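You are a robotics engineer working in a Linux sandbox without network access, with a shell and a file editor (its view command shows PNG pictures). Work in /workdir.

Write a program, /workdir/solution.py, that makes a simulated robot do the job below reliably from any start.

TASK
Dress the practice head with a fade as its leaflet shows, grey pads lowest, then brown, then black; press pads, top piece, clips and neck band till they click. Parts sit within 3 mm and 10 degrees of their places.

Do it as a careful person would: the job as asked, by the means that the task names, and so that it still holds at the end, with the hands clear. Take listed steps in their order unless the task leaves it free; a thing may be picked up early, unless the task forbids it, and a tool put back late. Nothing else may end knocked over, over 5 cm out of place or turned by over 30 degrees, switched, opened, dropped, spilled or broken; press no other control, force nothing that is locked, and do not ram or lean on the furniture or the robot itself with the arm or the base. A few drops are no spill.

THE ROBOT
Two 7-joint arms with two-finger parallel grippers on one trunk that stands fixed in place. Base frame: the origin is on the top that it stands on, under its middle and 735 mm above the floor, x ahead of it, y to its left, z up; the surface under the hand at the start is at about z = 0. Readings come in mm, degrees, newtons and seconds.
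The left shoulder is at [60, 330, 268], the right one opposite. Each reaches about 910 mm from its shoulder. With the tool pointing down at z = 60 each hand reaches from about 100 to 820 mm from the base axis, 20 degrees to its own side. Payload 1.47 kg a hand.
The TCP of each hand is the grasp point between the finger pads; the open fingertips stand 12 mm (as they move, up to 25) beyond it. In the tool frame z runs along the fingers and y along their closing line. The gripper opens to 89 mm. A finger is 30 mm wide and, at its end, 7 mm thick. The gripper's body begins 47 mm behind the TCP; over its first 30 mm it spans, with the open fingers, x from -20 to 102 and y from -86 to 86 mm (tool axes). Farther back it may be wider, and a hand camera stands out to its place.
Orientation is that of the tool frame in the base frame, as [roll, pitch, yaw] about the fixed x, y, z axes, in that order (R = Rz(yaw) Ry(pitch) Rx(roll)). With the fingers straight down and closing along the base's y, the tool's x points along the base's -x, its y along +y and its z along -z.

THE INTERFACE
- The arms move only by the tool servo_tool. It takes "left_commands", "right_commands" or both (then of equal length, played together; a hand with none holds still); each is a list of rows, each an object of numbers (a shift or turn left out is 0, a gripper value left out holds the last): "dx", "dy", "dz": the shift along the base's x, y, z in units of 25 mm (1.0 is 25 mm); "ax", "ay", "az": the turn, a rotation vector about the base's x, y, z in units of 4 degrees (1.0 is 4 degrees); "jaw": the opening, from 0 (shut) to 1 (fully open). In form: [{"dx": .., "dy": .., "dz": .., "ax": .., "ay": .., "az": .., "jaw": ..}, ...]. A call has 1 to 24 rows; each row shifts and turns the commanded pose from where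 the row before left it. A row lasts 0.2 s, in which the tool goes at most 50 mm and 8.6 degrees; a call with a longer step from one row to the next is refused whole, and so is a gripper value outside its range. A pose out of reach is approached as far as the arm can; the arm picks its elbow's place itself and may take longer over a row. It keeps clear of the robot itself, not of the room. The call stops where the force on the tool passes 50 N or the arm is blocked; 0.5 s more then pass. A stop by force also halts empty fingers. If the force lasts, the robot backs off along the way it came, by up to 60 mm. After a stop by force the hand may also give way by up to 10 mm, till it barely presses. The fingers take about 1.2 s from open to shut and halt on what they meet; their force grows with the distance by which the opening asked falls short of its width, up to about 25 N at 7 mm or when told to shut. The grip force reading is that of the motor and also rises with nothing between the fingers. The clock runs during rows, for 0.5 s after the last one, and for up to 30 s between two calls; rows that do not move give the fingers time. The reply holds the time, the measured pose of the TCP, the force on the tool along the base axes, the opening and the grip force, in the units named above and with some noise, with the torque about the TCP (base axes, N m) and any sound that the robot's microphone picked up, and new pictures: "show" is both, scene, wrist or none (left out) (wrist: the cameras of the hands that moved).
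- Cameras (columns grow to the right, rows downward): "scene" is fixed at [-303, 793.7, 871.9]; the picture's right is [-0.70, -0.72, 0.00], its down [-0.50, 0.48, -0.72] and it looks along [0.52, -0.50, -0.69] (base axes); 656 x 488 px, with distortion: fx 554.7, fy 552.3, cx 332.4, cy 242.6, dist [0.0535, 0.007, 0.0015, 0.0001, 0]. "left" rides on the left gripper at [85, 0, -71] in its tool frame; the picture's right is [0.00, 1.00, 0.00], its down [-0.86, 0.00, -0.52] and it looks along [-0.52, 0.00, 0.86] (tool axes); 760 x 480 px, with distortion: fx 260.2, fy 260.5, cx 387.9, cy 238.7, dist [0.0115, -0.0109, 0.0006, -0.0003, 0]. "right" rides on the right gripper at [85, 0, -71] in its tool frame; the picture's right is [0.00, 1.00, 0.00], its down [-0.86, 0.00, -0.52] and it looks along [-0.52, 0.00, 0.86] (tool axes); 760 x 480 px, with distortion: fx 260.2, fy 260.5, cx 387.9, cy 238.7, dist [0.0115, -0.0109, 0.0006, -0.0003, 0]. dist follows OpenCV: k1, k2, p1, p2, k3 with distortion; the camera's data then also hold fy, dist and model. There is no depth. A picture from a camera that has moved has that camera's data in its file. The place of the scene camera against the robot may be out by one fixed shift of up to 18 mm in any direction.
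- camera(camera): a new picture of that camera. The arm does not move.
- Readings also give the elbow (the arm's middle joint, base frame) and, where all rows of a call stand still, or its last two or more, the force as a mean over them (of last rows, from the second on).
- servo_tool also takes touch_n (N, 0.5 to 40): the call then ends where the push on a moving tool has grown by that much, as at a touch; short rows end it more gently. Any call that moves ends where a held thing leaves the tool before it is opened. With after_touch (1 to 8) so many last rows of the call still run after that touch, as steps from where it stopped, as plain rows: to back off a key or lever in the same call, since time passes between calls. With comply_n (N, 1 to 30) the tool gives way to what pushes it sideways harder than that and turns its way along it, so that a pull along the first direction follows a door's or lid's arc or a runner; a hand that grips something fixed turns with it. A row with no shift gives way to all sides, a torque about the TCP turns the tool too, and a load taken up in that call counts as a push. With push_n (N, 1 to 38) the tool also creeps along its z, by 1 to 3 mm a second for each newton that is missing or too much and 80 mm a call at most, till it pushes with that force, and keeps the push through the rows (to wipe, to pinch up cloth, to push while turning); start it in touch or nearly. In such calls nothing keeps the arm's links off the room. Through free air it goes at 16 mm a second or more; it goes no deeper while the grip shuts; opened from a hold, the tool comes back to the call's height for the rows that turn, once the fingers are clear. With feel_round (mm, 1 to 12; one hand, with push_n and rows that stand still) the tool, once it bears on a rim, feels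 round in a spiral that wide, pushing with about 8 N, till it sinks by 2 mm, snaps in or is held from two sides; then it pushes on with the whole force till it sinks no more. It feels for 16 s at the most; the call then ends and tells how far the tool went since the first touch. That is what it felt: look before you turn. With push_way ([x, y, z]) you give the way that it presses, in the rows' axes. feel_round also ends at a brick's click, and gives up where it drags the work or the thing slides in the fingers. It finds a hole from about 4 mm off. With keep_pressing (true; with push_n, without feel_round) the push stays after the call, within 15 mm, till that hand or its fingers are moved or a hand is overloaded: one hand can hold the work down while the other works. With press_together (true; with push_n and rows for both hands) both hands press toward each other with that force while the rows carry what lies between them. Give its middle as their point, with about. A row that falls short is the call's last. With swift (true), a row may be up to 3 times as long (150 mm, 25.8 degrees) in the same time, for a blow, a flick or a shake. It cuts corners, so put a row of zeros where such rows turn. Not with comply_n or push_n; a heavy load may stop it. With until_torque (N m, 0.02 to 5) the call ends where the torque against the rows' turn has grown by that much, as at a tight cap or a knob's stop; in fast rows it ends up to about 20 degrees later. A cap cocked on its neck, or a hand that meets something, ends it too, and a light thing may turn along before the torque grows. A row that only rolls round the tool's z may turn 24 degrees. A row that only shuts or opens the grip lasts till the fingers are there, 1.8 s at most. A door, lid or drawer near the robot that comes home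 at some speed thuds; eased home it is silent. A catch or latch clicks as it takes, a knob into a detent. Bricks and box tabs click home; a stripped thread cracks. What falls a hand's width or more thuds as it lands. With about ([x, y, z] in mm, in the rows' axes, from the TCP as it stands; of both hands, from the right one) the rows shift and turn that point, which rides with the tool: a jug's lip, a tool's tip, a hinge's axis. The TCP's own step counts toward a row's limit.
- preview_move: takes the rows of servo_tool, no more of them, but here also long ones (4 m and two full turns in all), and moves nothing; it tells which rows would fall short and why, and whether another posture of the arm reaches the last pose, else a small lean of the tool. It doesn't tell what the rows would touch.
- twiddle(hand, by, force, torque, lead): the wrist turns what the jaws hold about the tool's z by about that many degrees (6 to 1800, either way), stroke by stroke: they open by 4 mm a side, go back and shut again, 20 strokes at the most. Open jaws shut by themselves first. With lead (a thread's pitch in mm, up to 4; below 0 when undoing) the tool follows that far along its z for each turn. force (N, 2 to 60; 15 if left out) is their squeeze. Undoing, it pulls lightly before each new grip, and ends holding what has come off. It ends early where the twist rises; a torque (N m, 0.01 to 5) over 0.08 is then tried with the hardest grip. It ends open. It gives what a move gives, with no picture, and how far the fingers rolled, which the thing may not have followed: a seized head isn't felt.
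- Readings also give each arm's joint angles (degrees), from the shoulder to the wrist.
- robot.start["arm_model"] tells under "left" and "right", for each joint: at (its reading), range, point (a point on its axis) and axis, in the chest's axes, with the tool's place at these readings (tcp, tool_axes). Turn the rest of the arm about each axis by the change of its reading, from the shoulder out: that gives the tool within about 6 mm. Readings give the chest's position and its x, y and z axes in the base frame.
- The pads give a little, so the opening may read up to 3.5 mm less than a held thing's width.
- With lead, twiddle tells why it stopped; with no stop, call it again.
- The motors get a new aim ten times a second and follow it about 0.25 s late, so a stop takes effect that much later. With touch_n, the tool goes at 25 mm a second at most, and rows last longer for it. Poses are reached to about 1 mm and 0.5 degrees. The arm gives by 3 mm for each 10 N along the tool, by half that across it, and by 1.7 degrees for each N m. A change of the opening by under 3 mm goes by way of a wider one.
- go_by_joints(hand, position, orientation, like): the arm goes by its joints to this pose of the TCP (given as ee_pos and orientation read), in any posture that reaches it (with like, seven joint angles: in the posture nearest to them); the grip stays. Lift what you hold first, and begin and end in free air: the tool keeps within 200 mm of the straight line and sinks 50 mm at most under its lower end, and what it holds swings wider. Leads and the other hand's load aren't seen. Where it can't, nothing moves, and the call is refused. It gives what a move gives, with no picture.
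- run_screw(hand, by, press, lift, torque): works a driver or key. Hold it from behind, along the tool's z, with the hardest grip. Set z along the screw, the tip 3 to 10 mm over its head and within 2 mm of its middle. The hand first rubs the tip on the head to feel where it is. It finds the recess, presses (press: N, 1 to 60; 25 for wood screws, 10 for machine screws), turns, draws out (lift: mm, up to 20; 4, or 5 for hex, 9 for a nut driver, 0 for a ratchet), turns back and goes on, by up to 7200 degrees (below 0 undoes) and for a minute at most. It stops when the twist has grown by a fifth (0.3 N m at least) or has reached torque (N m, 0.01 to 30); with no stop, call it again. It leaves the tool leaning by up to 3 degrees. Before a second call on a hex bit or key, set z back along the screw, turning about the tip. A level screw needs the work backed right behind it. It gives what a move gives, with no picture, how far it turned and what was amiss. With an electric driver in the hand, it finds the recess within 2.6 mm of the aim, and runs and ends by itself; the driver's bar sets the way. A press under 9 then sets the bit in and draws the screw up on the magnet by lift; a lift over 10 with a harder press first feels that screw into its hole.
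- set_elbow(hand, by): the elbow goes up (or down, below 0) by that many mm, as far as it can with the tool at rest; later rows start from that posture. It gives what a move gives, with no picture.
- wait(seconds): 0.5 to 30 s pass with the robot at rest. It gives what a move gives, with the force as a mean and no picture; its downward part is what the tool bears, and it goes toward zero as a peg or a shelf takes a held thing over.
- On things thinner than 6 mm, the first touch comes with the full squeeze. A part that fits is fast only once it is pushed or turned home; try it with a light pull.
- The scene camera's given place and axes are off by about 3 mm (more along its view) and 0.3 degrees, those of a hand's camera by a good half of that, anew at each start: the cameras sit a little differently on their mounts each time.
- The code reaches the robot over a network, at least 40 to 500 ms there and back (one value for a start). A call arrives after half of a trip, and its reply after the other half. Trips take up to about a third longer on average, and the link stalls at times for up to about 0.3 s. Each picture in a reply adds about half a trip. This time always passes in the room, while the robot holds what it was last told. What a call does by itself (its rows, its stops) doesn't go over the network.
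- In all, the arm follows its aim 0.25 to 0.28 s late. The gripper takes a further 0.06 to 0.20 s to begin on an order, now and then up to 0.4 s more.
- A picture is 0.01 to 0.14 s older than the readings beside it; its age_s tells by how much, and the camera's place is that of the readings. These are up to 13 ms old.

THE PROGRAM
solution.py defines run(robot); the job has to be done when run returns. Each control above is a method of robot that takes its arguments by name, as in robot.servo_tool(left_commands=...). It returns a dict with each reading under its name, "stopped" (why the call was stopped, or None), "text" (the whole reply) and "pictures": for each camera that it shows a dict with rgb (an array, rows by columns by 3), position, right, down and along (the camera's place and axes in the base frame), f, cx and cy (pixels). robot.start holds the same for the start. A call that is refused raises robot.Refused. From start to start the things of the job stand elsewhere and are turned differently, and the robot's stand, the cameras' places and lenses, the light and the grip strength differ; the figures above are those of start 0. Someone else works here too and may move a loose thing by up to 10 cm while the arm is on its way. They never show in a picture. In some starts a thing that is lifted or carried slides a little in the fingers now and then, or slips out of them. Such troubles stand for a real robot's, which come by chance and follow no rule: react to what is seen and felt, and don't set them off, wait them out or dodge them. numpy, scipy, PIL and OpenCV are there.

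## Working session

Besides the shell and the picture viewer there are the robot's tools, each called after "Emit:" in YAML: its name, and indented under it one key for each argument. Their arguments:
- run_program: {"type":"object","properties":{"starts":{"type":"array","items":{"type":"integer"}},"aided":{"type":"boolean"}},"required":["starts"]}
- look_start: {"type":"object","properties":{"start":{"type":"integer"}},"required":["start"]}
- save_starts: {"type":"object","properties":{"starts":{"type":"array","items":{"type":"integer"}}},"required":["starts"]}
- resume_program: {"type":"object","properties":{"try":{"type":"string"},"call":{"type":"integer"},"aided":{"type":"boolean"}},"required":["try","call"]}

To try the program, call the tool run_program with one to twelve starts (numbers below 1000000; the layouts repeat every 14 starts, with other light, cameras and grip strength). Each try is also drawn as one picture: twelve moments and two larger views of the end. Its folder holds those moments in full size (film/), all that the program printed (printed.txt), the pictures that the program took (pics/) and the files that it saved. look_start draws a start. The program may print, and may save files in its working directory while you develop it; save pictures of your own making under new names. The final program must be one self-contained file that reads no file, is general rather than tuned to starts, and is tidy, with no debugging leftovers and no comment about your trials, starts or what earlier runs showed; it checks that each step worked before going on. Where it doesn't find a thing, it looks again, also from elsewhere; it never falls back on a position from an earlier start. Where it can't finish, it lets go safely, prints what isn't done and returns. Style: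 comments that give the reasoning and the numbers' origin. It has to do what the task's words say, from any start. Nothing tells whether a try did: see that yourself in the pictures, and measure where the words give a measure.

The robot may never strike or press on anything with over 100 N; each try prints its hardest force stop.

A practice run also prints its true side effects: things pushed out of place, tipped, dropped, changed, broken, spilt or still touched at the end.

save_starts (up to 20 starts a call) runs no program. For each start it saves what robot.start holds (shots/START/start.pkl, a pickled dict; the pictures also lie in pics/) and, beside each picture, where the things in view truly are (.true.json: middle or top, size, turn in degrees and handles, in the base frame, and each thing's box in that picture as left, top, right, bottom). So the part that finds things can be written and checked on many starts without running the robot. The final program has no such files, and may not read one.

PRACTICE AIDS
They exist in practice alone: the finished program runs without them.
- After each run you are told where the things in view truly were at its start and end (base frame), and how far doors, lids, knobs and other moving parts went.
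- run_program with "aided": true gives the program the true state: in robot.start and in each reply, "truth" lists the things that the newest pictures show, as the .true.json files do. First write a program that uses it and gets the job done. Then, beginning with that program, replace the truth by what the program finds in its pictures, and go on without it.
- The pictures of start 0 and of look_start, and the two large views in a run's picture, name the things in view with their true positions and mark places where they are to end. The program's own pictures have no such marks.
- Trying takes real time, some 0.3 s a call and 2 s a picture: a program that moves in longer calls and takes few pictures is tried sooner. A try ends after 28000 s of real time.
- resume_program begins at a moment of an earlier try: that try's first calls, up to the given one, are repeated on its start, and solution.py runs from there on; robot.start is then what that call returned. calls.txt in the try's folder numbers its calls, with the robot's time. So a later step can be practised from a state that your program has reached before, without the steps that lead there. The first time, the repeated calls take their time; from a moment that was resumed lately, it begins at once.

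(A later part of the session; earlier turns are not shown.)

```bash
cd /workdir && cat prog/10_* prog/20_* prog/25_* prog/30_*
```

```text
"""Dress the practice head: nine hair pads, the top piece, two claw clips and the neck band.

The hand cameras find the head by its studs and the parts by their outlines. Each part is then
picked up, looked at in the fingers, carried along a path checked against the head, the leaflet
and the robot itself, and pressed on till the microphone hears it snap.

Lengths are in mm, angles in degrees, forces in N; a pose is a 4 x 4 matrix in the base frame.
"""
import collections
import functools
import itertools
import re

import cv2
import numpy as np
from scipy.ndimage import gaussian_filter1d
from scipy.spatial.transform import Rotation

norm = np.linalg.norm
HANDS = ("left", "right")


# ------------------------------------------------------------------------------------ geometry

def shift(x=0.0, y=0.0, z=0.0):
    pose = np.eye(4)
    pose[:3, 3] = x, y, z
    return pose


def turn(axis, degrees):
    """The turn about "x", "y" or "z"; an array of angles gives an array of poses."""
    angle = np.radians(degrees)
    i, j = {"x": (1, 2), "y": (2, 0), "z": (0, 1)}[axis]
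    pose = np.zeros(np.shape(angle) + (4, 4)) + np.eye(4)
    pose[..., i, i] = pose[..., j, j] = np.cos(angle)
    pose[..., j, i] = np.sin(angle)
    pose[..., i, j] = -np.sin(angle)
    return pose


def nudge(six):
    """The pose of a shift and a rotation vector."""
    pose = shift(*six[:3])
    pose[:3, :3] = cv2.Rodrigues(np.radians(np.asarray(six[3:6], float)))[0]
    return pose


def six_of(pose):
    return np.r_[pose[:3, 3], Rotation.from_matrix(pose[:3, :3]).as_rotvec(degrees=True)]


def inverse(pose):
    return np.linalg.inv(pose)


def carry(pose, points):
    return np.asarray(points, float) @ pose[:3, :3].T + pose[:3, 3]


def apart(a, b):
    """The distance and the angle between two poses."""
    six = six_of(inverse(a) @ b)
    return norm(six[:3]), norm(six[3:])


def heading(pose):
    return np.degrees(np.arctan2(pose[1, 0], pose[0, 0]))


def box(xs, ys, zs):
    return np.array(list(itertools.product(xs, ys, zs)), float)


def box_distance(points, low, high):
    """Signed distance from an axis-parallel box."""
    out = np.maximum(np.subtract(low, points), np.subtract(points, high))
    return norm(np.maximum(out, 0), axis=-1) + np.minimum(out.max(-1), 0)


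def rod_distance(points, a, b):
    """Distance from the line segment a-b."""
    a, way = np.asarray(a, float), np.subtract(b, a)
    along = np.clip((points - a) @ way / (way @ way), 0, 1)
    return norm(points - a - along[..., None] * way, axis=-1)


DOWN = turn("y", 180)  # the tool's axes with the fingers straight down


# -------------------------------------------------------------------------------------- shapes
# The kit's dimensions, measured by triangulation. A shape is an array of convex pieces of eight
# corners each.

# The head's frame lies on the table under the middle of the skull, x toward the crown. The skull
# is a ball, bowed forward on a neck that is bolted to the table.
SKULL_RADIUS = 89.0
SKULL = shift(z=134.0) @ turn("y", 68.0)  # z runs from the neck to the crown
ROWS = {"grey": -26.5, "brown": 0.0, "black": 27.0}  # the studs' latitudes
COLUMNS = (37.6, 0.0, -37.6)  # and longitudes
CROWN = 63.7  # the latitude of the top piece's stud


def on_skull(latitude, longitude, radius=SKULL_RADIUS):
    """A frame on the skull: z outward, y toward the crown."""
    return (SKULL @ turn("z", -90 - longitude) @ turn("x", 90 - latitude) @ shift(z=radius))


STUD_FRAMES = [on_skull(lat, lon) for lat in ROWS.values() for lon in COLUMNS] + [on_skull(CROWN, 0)]
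STUD = box((-5.6, 5.6), (-5.6, 5.6), (-0.8, 6.4))

# The leaflet stands like a tent. Its frame lies in the middle of its front edge, x to the back.
LEAFLET_FACE = (140.0, 210.0, 265.0)  # the face's upper left corner
LEAFLET_DEPTH = 193.0
# The workplace in the head's frame: the table's edges, and where another job's things begin.
TABLE_X, TABLE_LEFT, NEXT_JOB = (-445.0, 345.0), 608.0, -590.0

OPEN = 89.0  # the fingers' widest gap


def tip_length(gap):
    """How far the fingertips stand beyond the TCP: they swing on 55 mm links, from 12 mm when
    open to 25 mm at a gap of 18."""
    return np.sqrt(55.0 ** 2 - (gap / 2 - 9) ** 2) - 30.0


def gripper_pieces(gap):
    """What the hand camera sees of its own gripper, in the tool frame."""
    tip, inner = tip_length(gap), gap / 2
    pieces = [box((-30, 33), (-54, 54), (-66, -46))]
    for side in (-1, 1):
        pieces += [box((-16, 16), side * np.array([inner, inner + 7.5]), (tip - 40, tip)),
                   box((-9, 9), side * np.array([inner + 5, inner + 13]), (tip - 44, tip - 9)),
                   box((-15, 15), side * np.array([inner, inner + 20]), (tip - 62, tip - 37)),
                   box((-12, 12), side * np.array([inner + 8, inner + 48]), (tip - 76, tip - 48))]
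    return np.array(pieces)


def cells(lattice):
    """The convex pieces between the rows and columns of a two-layer lattice of points."""
    rows, columns = lattice.shape[:2]
    return np.array([lattice[i:i + 2, j:j + 2].reshape(8, 3)
                     for i in range(rows - 1) for j in range(columns - 1)])


def shell(directions, thickness, flare):
    """A patch of hair that lies on the skull in these directions from its middle; its top is
    its underside, raised and scaled by `flare`."""
    under = directions / norm(directions, axis=-1, keepdims=True) * 90.5 - [0, 0, SKULL_RADIUS]
    return cells(np.stack([under, under * flare + [0, 0, thickness]], 2))


def direction(latitude, longitude, stud):
    """A direction from the skull's middle, in the frame of the middle stud at latitude `stud`."""
    return carry(inverse(on_skull(stud, 0, 0)), on_skull(latitude, longitude, 1)[:3, 3])


def pad_pieces(colour, thickness, flare):
    """A pad fills its cell of the studs' grid, with straight edges from corner to corner."""
    row = ROWS[colour]
    lower, upper = (np.linspace(direction(row + lat, 18, row), direction(row + lat, -18, row), 7)
                    for lat in (-12.5, 12.5))
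    return shell(np.linspace(lower, upper, 5), thickness, flare)


TUFTS = {"orange": shift(-20.3, -0.4, 32.7), "pink": shift(20.3, -0.4, 32.7)}  # the clips' places


def top_pieces():
    corners = np.array([direction(42.8, lon, CROWN) for lon in (55.9, 17.9, -17.9, -55.9)])
    back = np.array([np.interp(np.linspace(0, 3, 10), range(4), c) for c in corners.T]).T
    front = np.linspace([-0.357, 0.592, 0.723], [0.357, 0.592, 0.723], 10)
    tufts = [carry(tuft, box((-4.5, 4.5), (-16, 16), (-22, -1))) for tuft in TUFTS.values()]
    return np.concatenate([shell(np.linspace(back, front, 8), 9.5, (1.11, 1.095, 0.8)), tufts])


def clip_pieces():
    pieces = [box((-8.4, 8.4), (-20.7, 20.7), (0, 2.3))]
    for side in (-1, 1):
        wing, teeth = side * np.array([4.4, 6.4]), side * np.array([5.9, 8.4])
        pieces.append(np.r_[box(wing, (-17, 17), [2.3]), box(wing, (-10, 10), [16])])
        pieces += [box(teeth, (y - 2.2, y + 2.2), (-12.6, 0)) for y in np.linspace(-18, 18, 5)]
    return np.array(pieces)


def band_pieces():
    angle = np.radians(np.linspace(-94.3, 94.3, 17))[:, None, None]
    radius, y = np.array([47.8, 52.6]), np.array([[-12.6], [12.6]])
    return cells(np.stack(np.broadcast_arrays(radius * np.sin(angle), y,
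                                              radius * np.cos(angle) - 48), -1))


class Grasp:
    """A way to hold a part: the fingers come down the z of the frame `spot` till their tips are
    level with it, and close on `width`. The hand is turned by `yaw` about that z and leans by
    `lean` about its closing line. It may come `askew`: the closing fingers then turn the part."""

    def __init__(self, width, spot, yaw, lean, mounts=False, askew=0):
        self.width, self.spot, self.yaw, self.lean, self.askew = width, spot, yaw, lean, askew
        self.squaring = spot @ turn("z", askew) @ inverse(spot)
        self.cost = 0.6 * abs(lean) + abs(askew)
        self.mounts = mounts  # False: good only to move the part across the table
        # A leaning finger holds with its lower corner, so that is brought nearer to the spot.
        pivot = np.clip(0.4 * lean, -9, 9)
        dip = (15 - abs(pivot)) * abs(np.sin(np.radians(lean)))
        self.tool = (spot @ shift(z=dip) @ turn("z", yaw) @ turn("y", lean)
                     @ shift(x=-pivot) @ DOWN @ shift(z=-tip_length(width)))
        self.opening = np.clip(width + 14 + 0.7 * abs(askew), 28, OPEN)


def grasps(width, spot, closing, mounting_lean=-1):
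    """All grasps that close along one of a spot's axes, "x" or "y"."""
    return [Grasp(width, spot, yaw + 90 * (closing == "x"), lean, abs(lean) <= mounting_lean)
            for lean in (0, 12, -12, 24, -24, 36, -36, 50) for yaw in (0, 180)]


class Kind:
    """A kind of part. Its frame lies where it meets its stud or tuft: z outward, y toward the
    crown. On the table it rests tilted by `tilt` about its x."""

    def __init__(self, name, pieces, tilt, symmetric, ways):
        self.name, self.pieces, self.symmetric, self.grasps = name, pieces, symmetric, ways
        self.colour = "black" if name == "top" else name
        self.title = {"top": "top piece", "band": "neck band"}.get(
            name, name + (" pad" if name in ROWS else " clip"))
        self.lying = shift(z=-carry(turn("x", tilt), pieces)[..., 2].min()) @ turn("x", tilt)
        self.low, self.high = pieces.min((0, 1)), pieces.max((0, 1))
        self.middle = (self.low + self.high) / 2
        self.upright, self.turned = self, np.eye(4)
        # For the planner: one 10 mm ball for each 16 mm cube that holds the middle of a piece.
        middles = pieces.mean(1)
        cube = np.unique(np.round(middles / 16), axis=0, return_inverse=True)[1].ravel()
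        self.balls = np.array([[*middles[cube == k].mean(0), 10] for k in range(cube.max() + 1)])

    def makeshifts(self):
        """Many more grasps, for a part that lies where none of the usual ones fits."""
        return [Grasp(usual.width, usual.spot, usual.yaw, lean, askew=askew)
                for usual in self.grasps if usual.lean == 0
                for lean in range(-60, 67, 6) for askew in (0, 12, -12, 24, -24)]

    def balls_at(self, pose):
        return np.c_[carry(pose, self.balls[:, :3]), self.balls[:, 3]]

    def lying_at(self, place, yaw):
        """The part's pose when it lies on the table with its middle over a place."""
        pose = turn("z", yaw) @ self.lying
        return shift(*(place[:2] - carry(pose, self.middle)[:2])) @ pose

    def overturned(self, turned, tilt, symmetric, ways):
        """The kind as it may lie after a fall, in a frame whose z is up again."""
        other = Kind(self.name, carry(turned, self.pieces), tilt, symmetric, ways)
        other.upright, other.turned = self, turned
        other.colour += " back" * (self.colour in ROWS)
        return other


# Pads are put on held across their rows, where only the thinner row below is in the fingers'
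# way: the tips stay about level with that row's top. Likewise the band's stay above the neck.
KINDS = {kind.name: kind for kind in (
    Kind("grey", pad_pieces("grey", 9.3, (1.03, 1.025, 1.35)), 1.3, False,
         grasps(43, shift(0, -2, -1), "y", 36) + grasps(58, shift(0, -2, -1.5), "x")),
    Kind("brown", pad_pieces("brown", 13.2, (1.08, 1.07, 1.1)), 0, True,
         grasps(47, shift(z=7), "y", 12) + grasps(47, shift(), "y") + grasps(63, shift(z=-1), "x")),
    Kind("black", pad_pieces("black", 15.3, (1.145, 1.065, 1.05)), -1.3, False,
         grasps(48.5, shift(0, 2, 10.5), "y", 0) + grasps(48.5, shift(0, 2, 1), "y")
         + grasps(62, shift(y=2), "x")),
    Kind("top", top_pieces(), 6.4, False, grasps(50, shift(z=17), "x", 36)),
    *(Kind(name, clip_pieces(), 0, True,
           grasps(17, shift(z=-5), "x", 36) + grasps(42, shift(z=-6), "y")) for name in TUFTS),
    Kind("band", band_pieces(), 0, True,
         grasps(26, shift(z=0.5), "y", 12) + grasps(26, shift(z=-8), "y")))}
NECK = on_skull(0, 0, 48.5) @ shift(y=-108.3)  # the band's place


def overturned_kinds():
    """Pads and top piece on their backs, clips on their wings or sides, the band on its edge."""
    over = turn("y", 180)
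    for name in ROWS:
        pad = KINDS[name]
        spot = shift(0, pad.middle[1], 3 - pad.high[2])
        yield pad.overturned(over, 0, pad.symmetric, grasps(pad.grasps[0].width, spot, "y")
                             + grasps(pad.grasps[-1].width, spot, "x"))
    # The top piece is too wide for the fingers, so they take it by a side of its rim.
    rims = [over @ shift(z=-SKULL_RADIUS) @ turn("z", side) @ turn("x", -25) @ shift(z=95.5)
            @ turn("x", -90) for side in (-90, 90)]
    yield KINDS["top"].overturned(over, 0, False, [g for rim in rims for g in grasps(20, rim, "y")])
    for name in TUFTS:
        yield KINDS[name].overturned(over, 0, True, grasps(42, shift(z=-6), "y"))
        yield KINDS[name].overturned(turn("y", 90), 0, False, grasps(42, shift(-3, 0, -5), "y"))
    sides = [shift(0, 48, -8) @ turn("z", side) @ shift(y=-50.2) for side in (-60, 60)]
    yield KINDS["band"].overturned(turn("x", 90), 0, False,
                                   [g for side in sides for g in grasps(7, side, "y")])


OVERTURNED = list(overturned_kinds())


# ------------------------------------------------------------------------------------ pictures

# A hand camera in its tool frame, from the robot's data; columns: right, down, along, place.
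MOUNT = np.array([[0, -0.856, -0.517, 85], [1, 0, 0, 0], [0, -0.517, 0.856, -71], [0, 0, 0, 1.0]])


class View:
    """A picture with its camera; `skew` is how the camera truly sits against its given place."""

    def __init__(self, picture, skew=np.eye(4), gap=None, arms=None):
        self.rgb = np.asarray(picture["rgb"], np.float32)
        self.focal = np.array([picture["f"], picture.get("fy", picture["f"])])
        self.middle = np.array([picture["cx"], picture["cy"]])
        self.dist = np.array(picture.get("dist", np.zeros(5)), float)
        self.given = shift(*picture["position"])
        axes = np.column_stack([picture["right"], picture["down"], picture["along"]])
        self.given[:3, :3] = Rotation.from_matrix(axes).as_matrix()
        self.pose = self.given @ skew
        self.tool = self.given @ inverse(MOUNT)
        self.gap, self.arms = gap, arms  # the fingers' opening, and balls round the arms

    @property
    def place(self):
        return self.pose[:3, 3]

    def tones(self):
        """Log lightness, warmth (red over blue) and rose (both over green): a change of the light
        only adds a constant to each."""
        mix = np.float32([[1 / 3, 1, 0.5], [1 / 3, 0, -1], [1 / 3, -1, 0.5]])
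        return np.log(self.rgb + 12) @ mix

    def slope(self):
        """How fast the tones change at each pixel."""
        tones = blur(self.tones, 0.5) * np.float32([1, 0.7, 1])
        return norm(np.gradient(tones, axis=(0, 1)), axis=(0, 3))

    def detail(self):
        """The lightness without its shading and without most of the camera's grain."""
        return blur(self.tones[..., 0], 0.6) - blur(self.tones[..., 0], 1.6)

    def project(self, points, pose=None):
        local = carry(inverse(self.pose if pose is None else pose), points)
        # Points behind the camera or far off its axis are kept outside the picture: the
        # distortion polynomial would fold them back into it.
        xy = local[..., :2] / np.maximum(local[..., 2:], 1e-3)
        xy = xy / np.maximum(1, norm(xy, axis=-1, keepdims=True) / 2.0)
        x, y = xy[..., 0], xy[..., 1]
        k1, k2, p1, p2, k3 = self.dist
        rr = x * x + y * y
        radial = 1 + rr * (k1 + rr * (k2 + rr * k3))
        bent = np.stack([x * radial + 2 * p1 * x * y + p2 * (rr + 2 * x * x),
                         y * radial + 2 * p2 * x * y + p1 * (rr + 2 * y * y)], -1)
        return bent * self.focal + self.middle

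    def rays(self, pixels):
        """The unit directions in which these pixels look."""
        flat = (np.asarray(pixels, float).reshape(-1, 1, 2) - self.middle) / self.focal
        flat = cv2.undistortPoints(flat, np.eye(3), self.dist)[:, 0]
        ways = np.c_[flat, np.ones(len(flat))] @ self.pose[:3, :3].T
        return ways / norm(ways, axis=1, keepdims=True)

    def at_height(self, pixel, height):
        way = self.rays(pixel)[0]
        return self.place + way * (height - self.place[2]) / way[2]

    def shadow(self, pieces, grow=0):
        """The mask of the pixels that these convex pieces cover."""
        mask = np.zeros(self.rgb.shape[:2], np.uint8)
        for piece in pieces:
            if carry(inverse(self.pose), piece)[:, 2].max() > 0:
                hull = cv2.convexHull(np.round(self.project(piece)).astype(np.int32))
                cv2.fillConvexPoly(mask, hull, 1)
        return cv2.dilate(mask, disc(grow)) if grow else mask

    def own_hand(self, grow=3):
        """The pixels that the camera's own gripper covers."""
        pieces = [] if self.gap is None else carry(self.tool, gripper_pieces(self.gap))
        return self.shadow(pieces, grow)


def disc(radius):
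    return cv2.getStructuringElement(cv2.MORPH_ELLIPSE, (2 * radius + 1,) * 2)


def blur(image, sigma):
    return cv2.GaussianBlur(image, (0, 0), sigma)


def sample(image, pixels, outside=0):
    pixels = np.asarray(pixels, np.float32)
    return cv2.remap(image, pixels[..., 0], pixels[..., 1], cv2.INTER_LINEAR,
                     borderValue=(outside,) * 3)


class Grid:
    """A map of a level rectangle: rows run along the base's x, columns along its y."""

    def __init__(self, low, high, step):
        self.low, self.step = np.array(low, float), step
        self.xy = np.stack(np.meshgrid(np.arange(low[0], high[0], step),
                                       np.arange(low[1], high[1], step), indexing="ij"), -1)
        self.shape = self.xy.shape[:2]

    def at(self, height):
        return np.dstack([self.xy, np.full(self.shape, float(height))])
```

```bash
cd /workdir && cat prog/60_* prog/65_* prog/75_* prog/78_*
```

```text
# ---------------------------------------------------------------------------------- kinematics

# Link lengths, as in robot.start["arm_model"]: shoulder to elbow, elbow to wrist, wrist to TCP.
UPPER_ARM = np.array([52.5, 0, 293.0])
FOREARM = np.array([-77.5, 0, 342.5])
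WRIST = np.array([-76.0, 0, 247.0])

# Balls that cover the arm: link, centre in that link's frame, radius. Link 0 is the column.
ARM_BALLS = np.array([
    (0, 0, 0, -268, 66), (0, 0, 0, -225, 52), (0, 0, 0, -185, 52), (0, 0, 0, -145, 52),
    (0, -68, 0, -238, 28), (0, 0, 0, -100, 54), (0, 0, 0, -50, 58), (1, 0, -20, 0, 58),
    (2, 0, 60, 0, 56), (2, 0, 62, 50, 54), (2, 0, 58, 100, 54), (2, 0, 0, 115, 50),
    (2, 0, 0, 165, 48), (3, 0, 0, 215, 48), (3, 15, 10, 260, 52), (3, 52, 20, 293, 56),
    (4, 0, -55, 0, 54), (4, -40, -55, 45, 52), (4, -75, -48, 88, 52), (4, -77, 0, 100, 48),
    (4, -77, 0, 150, 46), (5, 0, 0, -140, 46), (5, 20, 0, -95, 44), (5, 20, 20, -50, 44),
    (5, 0, 35, 0, 44), (6, 0, -35, 0, 48), (6, -40, -20, 0, 52), (6, -76, 0, -10, 44),
    (6, -76, 0, 35, 44), (6, -76, 0, 75, 44)], float)
BALL_LINK = ARM_BALLS[:, 0].astype(int)


def hand_balls(gap):
    """Balls that cover the gripper and its camera in the tool frame, the last 20 mm of the
    fingers left out: those go where the work is."""
    tip, inner = tip_length(gap), gap / 2
    balls = [(86, 0, -86, 24), (55, 0, -105, 16), (-40, 0, -100, 26)]
    for side in (-1, 1):
        balls += [(0, 14 * side, -135, 38), (3, 20 * side, -100, 36), (5, 26 * side, -70, 29),
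                  (0, (inner + 30) * side, tip - 77, 16), (0, (inner + 17) * side, tip - 56, 17),
                  (0, (inner + 2) * side, tip - 36, 17)]
    return np.array(balls, float)


def wrap(degrees):
    return (degrees + 180) % 360 - 180


class Arm:
    """One arm's geometry. The left arm is the right one's mirror image, so its odd joints read
    the other way round; joint angles are kept here with the right arm's signs."""

    def __init__(self, start, hand):
        model = start["arm_model"][hand]
        odd = np.sign(model["axis"][0][2])
        self.sign = np.array([odd, 1, odd, 1, odd, 1, odd])
        self.base = shift(*np.add(start["chest position"], model["point"][0]))
        self.low, self.high = np.array(model["range"]).T
        self.cover = np.c_[ARM_BALLS[:, 1:4] * [1, odd, 1], np.ones(len(ARM_BALLS))]

    def frames(self, joints):
        """The frames of the column, the six links and the tool, for each row of joint angles."""
        q = np.atleast_2d(joints).T
        steps = (turn("z", q[0]), turn("y", q[1]), turn("z", q[2]),
                 shift(*UPPER_ARM) @ turn("y", q[3]), shift(*FOREARM) @ turn("z", q[4]),
                 turn("y", q[5]), shift(*WRIST) @ turn("z", q[6] + 180))
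        first = np.broadcast_to(self.base, steps[0].shape)
        return np.stack(list(itertools.accumulate(steps, np.matmul, initial=first)), 1)

    def balls(self, joints, on_tool):
        """Centres and radii of the arm's balls, followed by those given in the tool frame."""
        frames = self.frames(joints)
        arm = (frames[:, BALL_LINK, :3] @ self.cover[..., None])[..., 0]
        hand = on_tool[:, :3] @ frames[:, 7, :3, :3].transpose(0, 2, 1) + frames[:, 7, None, :3, 3]
        return np.concatenate([arm, hand], 1), np.r_[ARM_BALLS[:, 4], on_tool[:, 3]]

    def slack(self, joints):
        """How far the tightest joint is from its end."""
        return np.minimum(joints - self.low, self.high - joints).min(-1)

    def postures(self, pose):
        """The postures that reach a pose. With the last joint fixed the wrist's place is known
        and the other six follow in closed form, so that joint is swept."""
        q7 = np.repeat(np.arange(-172.0, 173, 2), 2)
        link6 = pose @ turn("z", -q7 - 180) @ shift(*-WRIST)
        reach = link6[:, :3, 3] - self.base[:3, 3]
        upper, fore = norm(UPPER_ARM), norm(FOREARM)
        with np.errstate(invalid="ignore"):
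            bend = np.arccos(((reach ** 2).sum(1) - upper ** 2 - fore ** 2) / (2 * upper * fore))
            q4 = np.degrees(bend + np.arcsin(UPPER_ARM[0] / upper) - np.arcsin(FOREARM[0] / fore))
            in4 = FOREARM + turn("y", -q4)[:, :3, :3] @ UPPER_ARM
            in6 = np.einsum("nij,ni->nj", link6[:, :3, :3], reach)
            spread = np.arccos(in4[:, 2] / np.hypot(in6[:, 0], in6[:, 2]))
        q6 = np.degrees(np.arctan2(-in6[:, 0], in6[:, 2]) + spread * np.resize([1, -1], len(q7)))
        in5 = np.einsum("nij,nj->ni", turn("y", q6)[:, :3, :3], in6)
        q5 = np.degrees(np.arctan2(0, in4[:, 0]) - np.arctan2(in5[:, 1], in5[:, 0]))
        link3 = link6 @ turn("y", -q6) @ turn("z", -q5) @ turn("y", -q4)
        q1 = np.degrees(np.arctan2(link3[:, 1, 2], link3[:, 0, 2]))
        q2 = np.degrees(np.arccos(np.clip(link3[:, 2, 2], -1, 1)))
        q3 = np.degrees(np.arctan2(link3[:, 2, 1], -link3[:, 2, 0]))
        joints = wrap(np.r_[np.c_[q1, q2, q3, q4, q5, q6, q7],
                            np.c_[q1 + 180, -q2, q3 + 180, q4, q5, q6, q7]])
        return joints[self.slack(joints) > 3]

    def follow(self, joints, poses):
        """The postures that the arm passes when the tool goes through these nearby poses with
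        the least joint motion, for several first postures at once. NaN: it can't follow."""
        joints, passed = np.atleast_2d(joints).copy(), []
        for pose in poses:
            for _ in range(3):
                frames = self.frames(joints)
                tool = frames[:, 7]
                axes = np.stack([frames[:, j + 1, :3, 2 - j % 2] for j in range(7)], 1)
                levers = tool[:, None, :3, 3] - frames[:, 1:, :3, 3]
                jacobian = np.concatenate([np.cross(axes, levers) / 300, axes], -1)
                twist = np.cross(tool[:, :3, :3], pose[:3, :3], axis=-2).sum(-1) / 2
                error = np.c_[(pose[:3, 3] - tool[:, :3, 3]) / 300, twist]
                gram = jacobian.transpose(0, 2, 1) @ jacobian + 1e-4 * np.eye(6)
                joints += np.degrees(jacobian @ np.linalg.solve(gram, error[..., None]))[..., 0]
            passed.append(np.where(norm(error, axis=1, keepdims=True) < 0.002, joints, np.nan))
        return np.stack(passed, 1)


# ------------------------------------------------------------------------------------ the room

class Part:
    """A loose part and where it was last seen."""

    def __init__(self, kind, pose, trust=0.0):
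        self.kind, self.pose = kind, pose
        self.overlap = -1.0  # of its silhouette with its colour, 0.7 to 0.9 for a true part
        self.fit = 0.0  # the share of its outline that lay on edges
        self.lead = 0.0  # by how much that was more than with the part turned end for end
        self.trust = trust  # all that, together with how near and how fully it was seen
        self.measured_by = None  # the hand that has had a close look at it

    @property
    def place(self):
        return carry(self.pose, self.kind.middle)

    @property
    def pieces(self):
        return carry(self.pose, self.kind.pieces)

    def distance(self, points):
        return box_distance(carry(inverse(self.pose), points), self.kind.low, self.kind.high)


def head_distance(points):
    """Distance from the head with its hair and its stand, for points in the head's frame."""
    skull = carry(inverse(SKULL), points)
    ear = np.stack([points[..., 0], abs(points[..., 1]), points[..., 2]], -1)
    return np.min([
        norm(skull, axis=-1) - SKULL_RADIUS,
        np.maximum(norm(skull - [0, 0, 9], axis=-1) - 103, skull[..., 0] + 30),  # pads
        np.maximum(norm(skull, axis=-1) - 103, 76 - skull @ [-0.26, 0, 0.97]),  # top piece
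        norm(skull - [25, 0, -45], axis=-1) - 62,  # jaw
        np.maximum(rod_distance(skull, (0, 0, 0), (0, 0, -140)) - 50, -137 - skull[..., 2]),  # neck
        rod_distance(ear, (0, 82, 100), (28, 80, 112)) - 20,
        rod_distance(points, (-147, 0, 0), (-147, 0, 88)) - 13,  # post
        box_distance(points, (-178, -52, 0), (-93, 52, 9))], 0)  # foot plate


def leaflet_distance(points):
    depth, half, height = LEAFLET_FACE
    face = (points[..., 2] * depth - points[..., 0] * height) / np.hypot(depth, height)
    return np.maximum(face, box_distance(points, (0, -half, 0), (LEAFLET_DEPTH, half, height)))


def mast_distance(points):
    """Distance from the robot's camera mast: its foot, sloping plate, pole and top."""
    plate = carry(turn("y", -14) @ shift(-73, 0, -109), points)
    return np.min([rod_distance(points, (0, 0, 0), (0, 0, 60)) - 52,
                   box_distance(plate, (-215, -28, -26), (3, 28, 3)),
                   rod_distance(points, (-10, 0, 120), (-230, 0, 1000)) - 25,
                   rod_distance(points, (-230, 0, 900), (-100, 0, 900)) - 110], 0)


class Room:
    """What the arms have to keep clear of, apart from the table and each other."""

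    def __init__(self):
        self.head = self.leaflet = None
        self.parts = []
        self.fallen = {}  # where a part of a kind was lost; only such kinds may lie overturned
        self.snaps = 0  # how many were heard in all
        self.fast = 0  # how many parts are latched on the head

    def listen(self, reply):
        """A part snaps as it latches and pops as it comes loose."""
        sounds = " ".join(re.findall(r"heard: (.*)", reply.get("text", "")))
        snaps = len(re.findall(r"snap|click", sounds))
        self.snaps += snaps
        self.fast += snaps - sounds.count("pop")

    def inside(self, points):
        """How far points lie inside the edges of our stretch of the table."""
        x, y, _ = np.moveaxis(carry(inverse(self.head), points), -1, 0)
        return np.min([x - TABLE_X[0], TABLE_X[1] - x, y - NEXT_JOB, TABLE_LEFT - y], 0)

    def fixed_distance(self, points):
        gaps = [mast_distance(points)]
        if self.head is not None:
            local = carry(inverse(self.head), points)
            gaps += [head_distance(local), TABLE_X[1] + 10 - local[..., 0],  # the wall
                     box_distance(local, (100, -2000, 0), (400, NEXT_JOB, 280)),
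                     box_distance(local, (-250, -2000, 0), (400, NEXT_JOB - 20, 70))]
        if self.leaflet is not None:
            gaps.append(leaflet_distance(carry(inverse(self.leaflet), points)) - 3)
        else:
            gaps.append(points[..., 2] - LEAFLET_FACE[2] + 300 * (points[..., 0] < 160))
        return np.min(gaps, 0)

    def distance(self, points, ignore=None):
        """`ignore` is what the hand works on: a loose part, or "head" for its tufts and clips."""
        gaps = self.fixed_distance(points)
        if self.head is not None and ignore != "head":
            crown = carry(inverse(self.head @ STUD_FRAMES[-1]), points)
            gaps = np.minimum(gaps, box_distance(crown, (-29, -26, 0), (29, 16, 45)))
        low = points[..., 2] < 150
        others = [part.distance(points[low]) for part in self.parts if part is not ignore]
        gaps[low] = np.min([gaps[low], *others], 0)
        return gaps


# --------------------------------------------------------------------------- finding the parts

def ramp(values, low, high):
    return np.clip((values - low) / (high - low), 0, 1)


def weighted_blur(image, weight, sigma):
    """Blur that takes in only the weighted pixels, from four times as far where there are none."""
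    weight = weight.astype(np.float32)[..., None]
    both = np.concatenate([image * weight, weight], -1)
    both = blur(both, sigma) + 0.02 * blur(both, 4 * sigma) + 1e-4 * both.mean((0, 1))
    return both[..., :-1] / (both[..., -1:] + 1e-12)


def table_in(view, room):
    """The mask of the pixels that see our stretch of the table past the fixtures and the arms."""
    height, width = view.rgb.shape[:2]
    pixels = np.stack(np.meshgrid(np.arange(1.5, width, 4), np.arange(1.5, height, 4)), -1)
    ways = view.rays(pixels)
    length = view.place[2] / np.maximum(-ways[:, 2], 0.05)
    free = (ways[:, 2] < -0.3) & (room.inside(view.place + ways * length[:, None]) > 6)
    ways, length = ways[free], length[free]
    centres, radii = view.arms[:, :3] - view.place, view.arms[:, 3] + 5
    along = ways @ centres.T
    nearest = np.clip(along, 0, length[:, None])
    hit = ((centres ** 2).sum(1) + nearest * (nearest - 2 * along) < radii ** 2).any(1)
    gone = np.full(len(ways), 20.0)
    for _ in range(40):  # each ray advances by as much as is surely empty
        going = np.flatnonzero(~hit & (gone < length))
        gaps = room.fixed_distance(view.place + ways[going] * gone[going, None])
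        hit[going] = gaps < 2
        gone[going] += np.maximum(gaps, 6)
    free[free] = ~hit
    mask = cv2.resize(free.reshape(pixels.shape[:2]).astype(np.float32), (width, height))
    return (mask > 0.9) & (view.own_hand() == 0)


COLOURS = {"orange": (1, 0, -1), "pink": (1, -1, 0), "band": (-1, 0, 1)}  # what sets them off


class Sight:
    """What one picture shows of the loose parts."""

    def __init__(self, view, room):
        self.view, self.open = view, table_in(view, room)
        self.kinds = [*KINDS.values(), *(kind for kind in OVERTURNED if kind.name in room.fallen)]
        tone = view.tones
        # Fine contrast: about 0.003 on the bare table and over 0.025 on any hair.
        busy = blur(abs(view.detail), 1.2)
        islands = self.islands(cv2.dilate(busy, disc(4)))
        bare = self.open & (cv2.dilate(busy + islands, disc(3)) < 0.012)
        if bare.any():  # the band and the clips are smooth too, but coloured
            bare &= abs(blur(tone[..., 1], 1.5) - np.median(tone[bare, 1])) < 0.17
        table = cv2.resize(weighted_blur(tone[2::4, 2::4], bare[2::4, 2::4], 4), busy.shape[::-1])
        light, warm, rose = np.moveaxis(blur(tone, 0.7) - table, -1, 0)
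        pink, band = ramp(rose, 0.15, 0.35), ramp(-warm, 0.17, 0.3)
        orange = ramp(warm + 0.3 * ramp(light, 0, 0.8), 0.5, 0.7) * (1 - pink)  # gloss pales it
        plain = (1 - cv2.dilate(np.max([pink, band, orange], 0), disc(2))) * self.open
        edged = cv2.dilate(ramp(busy, 0.01, 0.02), disc(2))
        rough = cv2.erode(edged, disc(4)) * plain
        # An overturned piece of hair shows its smooth back as an island, and its sides round it.
        backs = cv2.erode(np.maximum(edged, cv2.dilate(islands, disc(10))), disc(4))
        backs *= cv2.dilate(islands, disc(16)) * plain
        # Against the table, a grey back is 0.45 lighter, a brown one 0.26 warmer and a black one
        # 0.12 cooler.
        light, warm, _ = np.moveaxis(weighted_blur(tone - table, islands, 2.5), -1, 0)
        self.likeness = {"grey back": backs * ramp(light, 0.2, 0.3),
                         "brown back": backs * ramp(warm, 0.1, 0.18),
                         "black back": backs * ramp(-warm, 0.03, 0.06)}
        # Likewise grey hair is 0.15 lighter, black 0.75 darker and brown 0.3 warmer.
        light, warm, _ = np.moveaxis(weighted_blur(tone - table, rough, 2.5), -1, 0)
        brown, dark = ramp(warm, 0.08, 0.18), ramp(-light, 0.15, 0.35)
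        self.likeness.update(black=rough * (1 - brown) * dark, brown=rough * brown, band=band,
                             orange=orange, pink=pink, grey=rough * (1 - brown) * (1 - dark))

    def islands(self, busy):
        """The mask of the smooth patches that edges cut off from the table. The top piece, the
        largest part, covers some 10000 square mm."""
        calm = self.open & (busy < 1.7 * np.median(np.r_[busy[self.open], 0]))
        _, labels, areas, _ = self.blobs(calm)
        return ((100 < areas) & (areas < 11000)).astype(np.float32)[labels]

    def blobs(self, mask):
        """A mask's patches: their spans in pixels, labels, areas on the table and middles."""
        _, labels, stats, middles = cv2.connectedComponentsWithStats(mask.astype(np.uint8))
        areas = [0] + [size * self.scale(at) ** 2 for size, at in zip(stats[1:, 4], middles[1:])]
        return stats[:, 2:4].max(1), labels, np.array(areas), middles

    def shows(self, part):
        """False if the part's place is in plain view and it isn't there."""
        covered = self.view.shadow(part.pieces) > 0
        seen = covered & self.open
        return (seen.sum() < 30 + 0.5 * covered.sum()
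                or self.likeness[part.kind.colour][seen].mean() > 0.4)

    def confirms(self, part, wary):
        """Whether a part that was measured still lies at that place. Unless `wary`, it is enough
        that something does."""
        # Seen at a slant, a part shines and loses its colour, but stays full of edges.
        like = np.maximum(self.likeness[part.kind.colour], sum(self.likeness[row] for row in ROWS))
        pixel, yaws = self.view.project(part.place), [heading(part.pose)]
        there, nearby = (self.match(part.kind, like, pixel, play, yaws).overlap for play in (4, 30))
        pose, fit = self.fit_outline(part.kind, part.pose)
        if there < 0.5 or nearby - there > 0.04: print("  confirm", np.round([there, nearby - there, fit, apart(pose, part.pose)[0]], 2).tolist(), self.view.tag)  #DEV
        outlined = fit > 0.55 and apart(pose, part.pose)[0] < 3
        return there > 0.3 and (not wary or outlined or there > nearby - 0.05)

    def parts(self):
        """The parts in the picture: each blob of a colour, the largest first, is given to the
        kind that explains it best."""
        found, unexplained = [], self.open.copy()
        for colour, like in self.likeness.items():
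            kinds = [kind for kind in self.kinds if kind.colour == colour]
            untried = blur(like, 1.0) > 0.5
            for _ in range(8 * bool(kinds)):
                spans, labels, areas, middles = self.blobs(untried & unexplained)
                blob = areas.argmax()
                if areas[blob] < 0.2 * min(np.prod((kind.high - kind.low)[:2]) for kind in kinds):
                    break
                matches = [self.match(kind, like * unexplained, middles[blob], spans[blob] // 2)
                           for kind in kinds]
                least = max(0.5, max(match.overlap for match in matches) - 0.1)
                matches = [self.settle(match) for match in matches if match.overlap > least]
                if matches:
                    found.append(max(matches, key=lambda match: match.trust))
                    found[-1].rivals = matches  #DEV
                    unexplained &= self.view.shadow(found[-1].pieces, 3) == 0
                else:
                    untried &= labels != blob
        return found

    def scale(self, pixel):
        """The mm that one pixel spans on the table."""
        place = self.view.at_height(pixel, 10)
        return carry(inverse(self.view.pose), place)[2] / self.view.focal[0]

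    def match(self, kind, like, pixel, play, yaws=None):
        """The part within `play` pixels whose silhouette overlaps best with its likeness."""
        view, best = self.view, Part(kind, None)
        place = view.at_height(pixel, kind.lying_at((0, 0), 0)[2] @ np.r_[kind.middle, 1])
        half = int(min(0.75 * norm(kind.high - kind.low) / self.scale(pixel), 200)) + 6
        corner = np.round(pixel) - half

        def window(image):
            move = np.c_[np.eye(2), play - corner]
            return cv2.warpAffine(image.astype(np.float32), move, (2 * (half + play),) * 2)

        # A hidden pixel counts a little against a pose, so that no part is put out of sight.
        like, counted = window(like), 0.3 + 0.7 * window(self.open)
        for yaw in yaws or range(0, 180 if kind.symmetric else 360, 12):
            stamp = np.zeros((2 * half,) * 2, np.float32)
            for piece in view.project(carry(kind.lying_at(place, yaw), kind.pieces)) - corner:
                cv2.fillConvexPoly(stamp, cv2.convexHull(np.round(piece).astype(np.int32)), 1)
            ring = cv2.dilate(stamp, disc(2 + half // 10)) - stamp
            inside, area, outside = (cv2.matchTemplate(image, mask, cv2.TM_CCORR) for image, mask
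                                     in ((like, stamp), (counted, stamp), (like, ring)))
            _, overlap, _, at = cv2.minMaxLoc(inside / (area + 1.5 * outside + 1))
            if overlap > best.overlap:
                best.pose = kind.lying_at(view.at_height(pixel + at - play, place[2]), yaw)
                best.overlap = overlap
        return best

    def fit_outline(self, kind, pose):
        """Shift and turn a part on the table till its outline lies on the picture's edges. Gives
        its pose and the share of the outline that fits."""
        view, middle = self.view, shift(*carry(pose, kind.middle))
        if kind.name in COLOURS:
            colour = view.rgb @ np.float32(COLOURS[kind.name]) / np.median(view.rgb[::4, ::4])
            find = functools.partial(steepest_fall, colour, least=0.03)
        else:
            find = functools.partial(outermost_edge, view.slope)

        def moved(trial):
            return middle @ nudge(trial) @ inverse(middle) @ pose

        def misses(trial):
            return edges.misses(moved(trial))

        values = np.zeros(6)
        for reach in (5, 3.5, 2.5, 2.5):
            points, normals = outline(view, kind.pieces, moved(values))
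            pixels = view.project(carry(moved(values), points))
            shown = sample(self.open.astype(np.float32), (pixels + 2 * normals)[None])[0] > 0.99
            if shown.sum() < 8:
                return pose, 0.0
            edges = Edges(view, moved(values), points[shown], normals[shown],
                          functools.partial(find, reach=reach))
            values = adjust(misses, values, np.array([20, 20, 0, 0, 0, 30.0]), reach / 4)
        return moved(values), np.exp(-misses(values) ** 2 / 2).sum() / edges.sought

    def settle(self, part):
        """Let the outline settle a part's pose, and which of its ends is the wide one."""
        kind, middle = part.kind, part.place
        fits = sorted((self.fit_outline(kind, kind.lying_at(middle, heading(part.pose) + end))
                       for end in ((0,) if kind.symmetric else (0, 180))), key=lambda fit: -fit[1])
        part.pose, part.fit = fits[0]
        part.lead = 1.0 if kind.symmetric else part.fit - fits[1][1]
        around = self.view.shadow(part.pieces, 5)
        hidden = 1 - (around & self.open).sum() / (around.sum() + 1)
        part.trust = (part.overlap + 0.4 * part.fit - 0.5 * hidden
                      - norm(middle - self.view.place) / 2000)
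        return part


# ----------------------------------------------------------------------- a part in the fingers

class Hold:
    """A part in a hand. The first picture is taken as it is grasped, while its pose is known;
    later ones are compared with that to see how far it has slid."""

    HALF, PLAY = 10, 32  # half a patch's width and how far it is looked for, in pixels

    def __init__(self, kind, grasp, pose, view):
        self.kind, self.grasp, self.view = kind, grasp, view
        self.first = self.pose = pose  # in the tool frame
        self.touched_early = False  # on its way down to the table

    def patches(self, now):
        """Points on the part's outline and on its face, in the tool frame, each with a map of how
        well the patch round it matches the new picture nearby."""
        before, pieces = self.view, carry(self.first, self.kind.pieces)
        mask = before.shadow(carry(before.tool, pieces), 3) & (1 - before.own_hand(2))
        # An edge may be light on dark in one picture and dark on light in the next.
        marks = [(point, "slope") for point in outline(before, pieces, before.tool, 10)[0]]
        if self.kind.colour in ROWS:
            middle = carry(self.first, [0, 0, -SKULL_RADIUS])
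            marks += [(top, "detail") for top in pieces[:, 1::2].mean(1)
                      if (top - middle) @ (MOUNT[:3, 3] - top) > 0]
        for point, look in marks:
            def cut(image, half):
                return cv2.getRectSubPix(image.astype(np.float32), (2 * half + 1,) * 2,
                                         tuple(before.project(carry(before.tool, point))))

            counted = np.round(cut(mask, self.HALF))
            if counted.mean() > 0.45:
                yield point, np.nan_to_num(cv2.matchTemplate(
                    cut(getattr(now, look), self.HALF + self.PLAY),
                    cut(getattr(before, look), self.HALF), cv2.TM_CCOEFF_NORMED, mask=counted))

    def update(self, now):
        """Follow the part in a new picture: its patches vote on how it has moved. Between flat
        pads it can only slide along them and pivot."""
        found = list(self.patches(now))
        if not found:
            return
        points, maps = map(np.array, zip(*found))
        pivot, pixels = shift(z=tip_length(self.grasp.width) - 4), now.project(carry(now.tool, points))

        def votes(trials):
            moves = pivot @ turn("y", trials[:, 2]) @ inverse(pivot)
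            moves[:, [0, 2], 3] += trials[:, :2]
            moved = (moves[:, :3] @ np.c_[points, np.ones(len(points))].T).transpose(2, 0, 1)
            steps = now.project(carry(now.tool, moved)) - pixels[:, None]
            likeness = [sample(image, step[None] + self.PLAY)[0] for image, step in zip(maps, steps)]
            return moves, np.mean(likeness, 0) - 0.004 * norm(trials, axis=1), steps

        trials = box(np.arange(-10, 10.1, 1), np.arange(-4, 12.1, 0.5), np.arange(-18, 19, 2))
        for step in (0.3, 0.1, 0):
            moves, score, steps = votes(trials)
            best = score.argmax()
            trials = trials[best] + step * box(*[range(-5, 6)] * 3)
        # Along the camera's line of sight the pose is unsure by a millimetre or two, so it is
        # only changed for a move that shows in the picture.
        known = now.project(carry(now.tool @ self.pose @ inverse(self.first), points)) - pixels
        moved = norm(steps[:, best] - known, axis=1).mean()
        self.dev = (trials.mean(0), score[best], votes(np.zeros((1, 3)))[1][0], moved, len(points))  #DEV
        if score[best] < 0.3 or moved > 1.5: print("  slid", *[np.round(x, 2) for x in self.dev], now.tag)  #DEV
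        if score[best] > 0.25 and moved > 1.5:
            self.pose = moves[best] @ self.first
```

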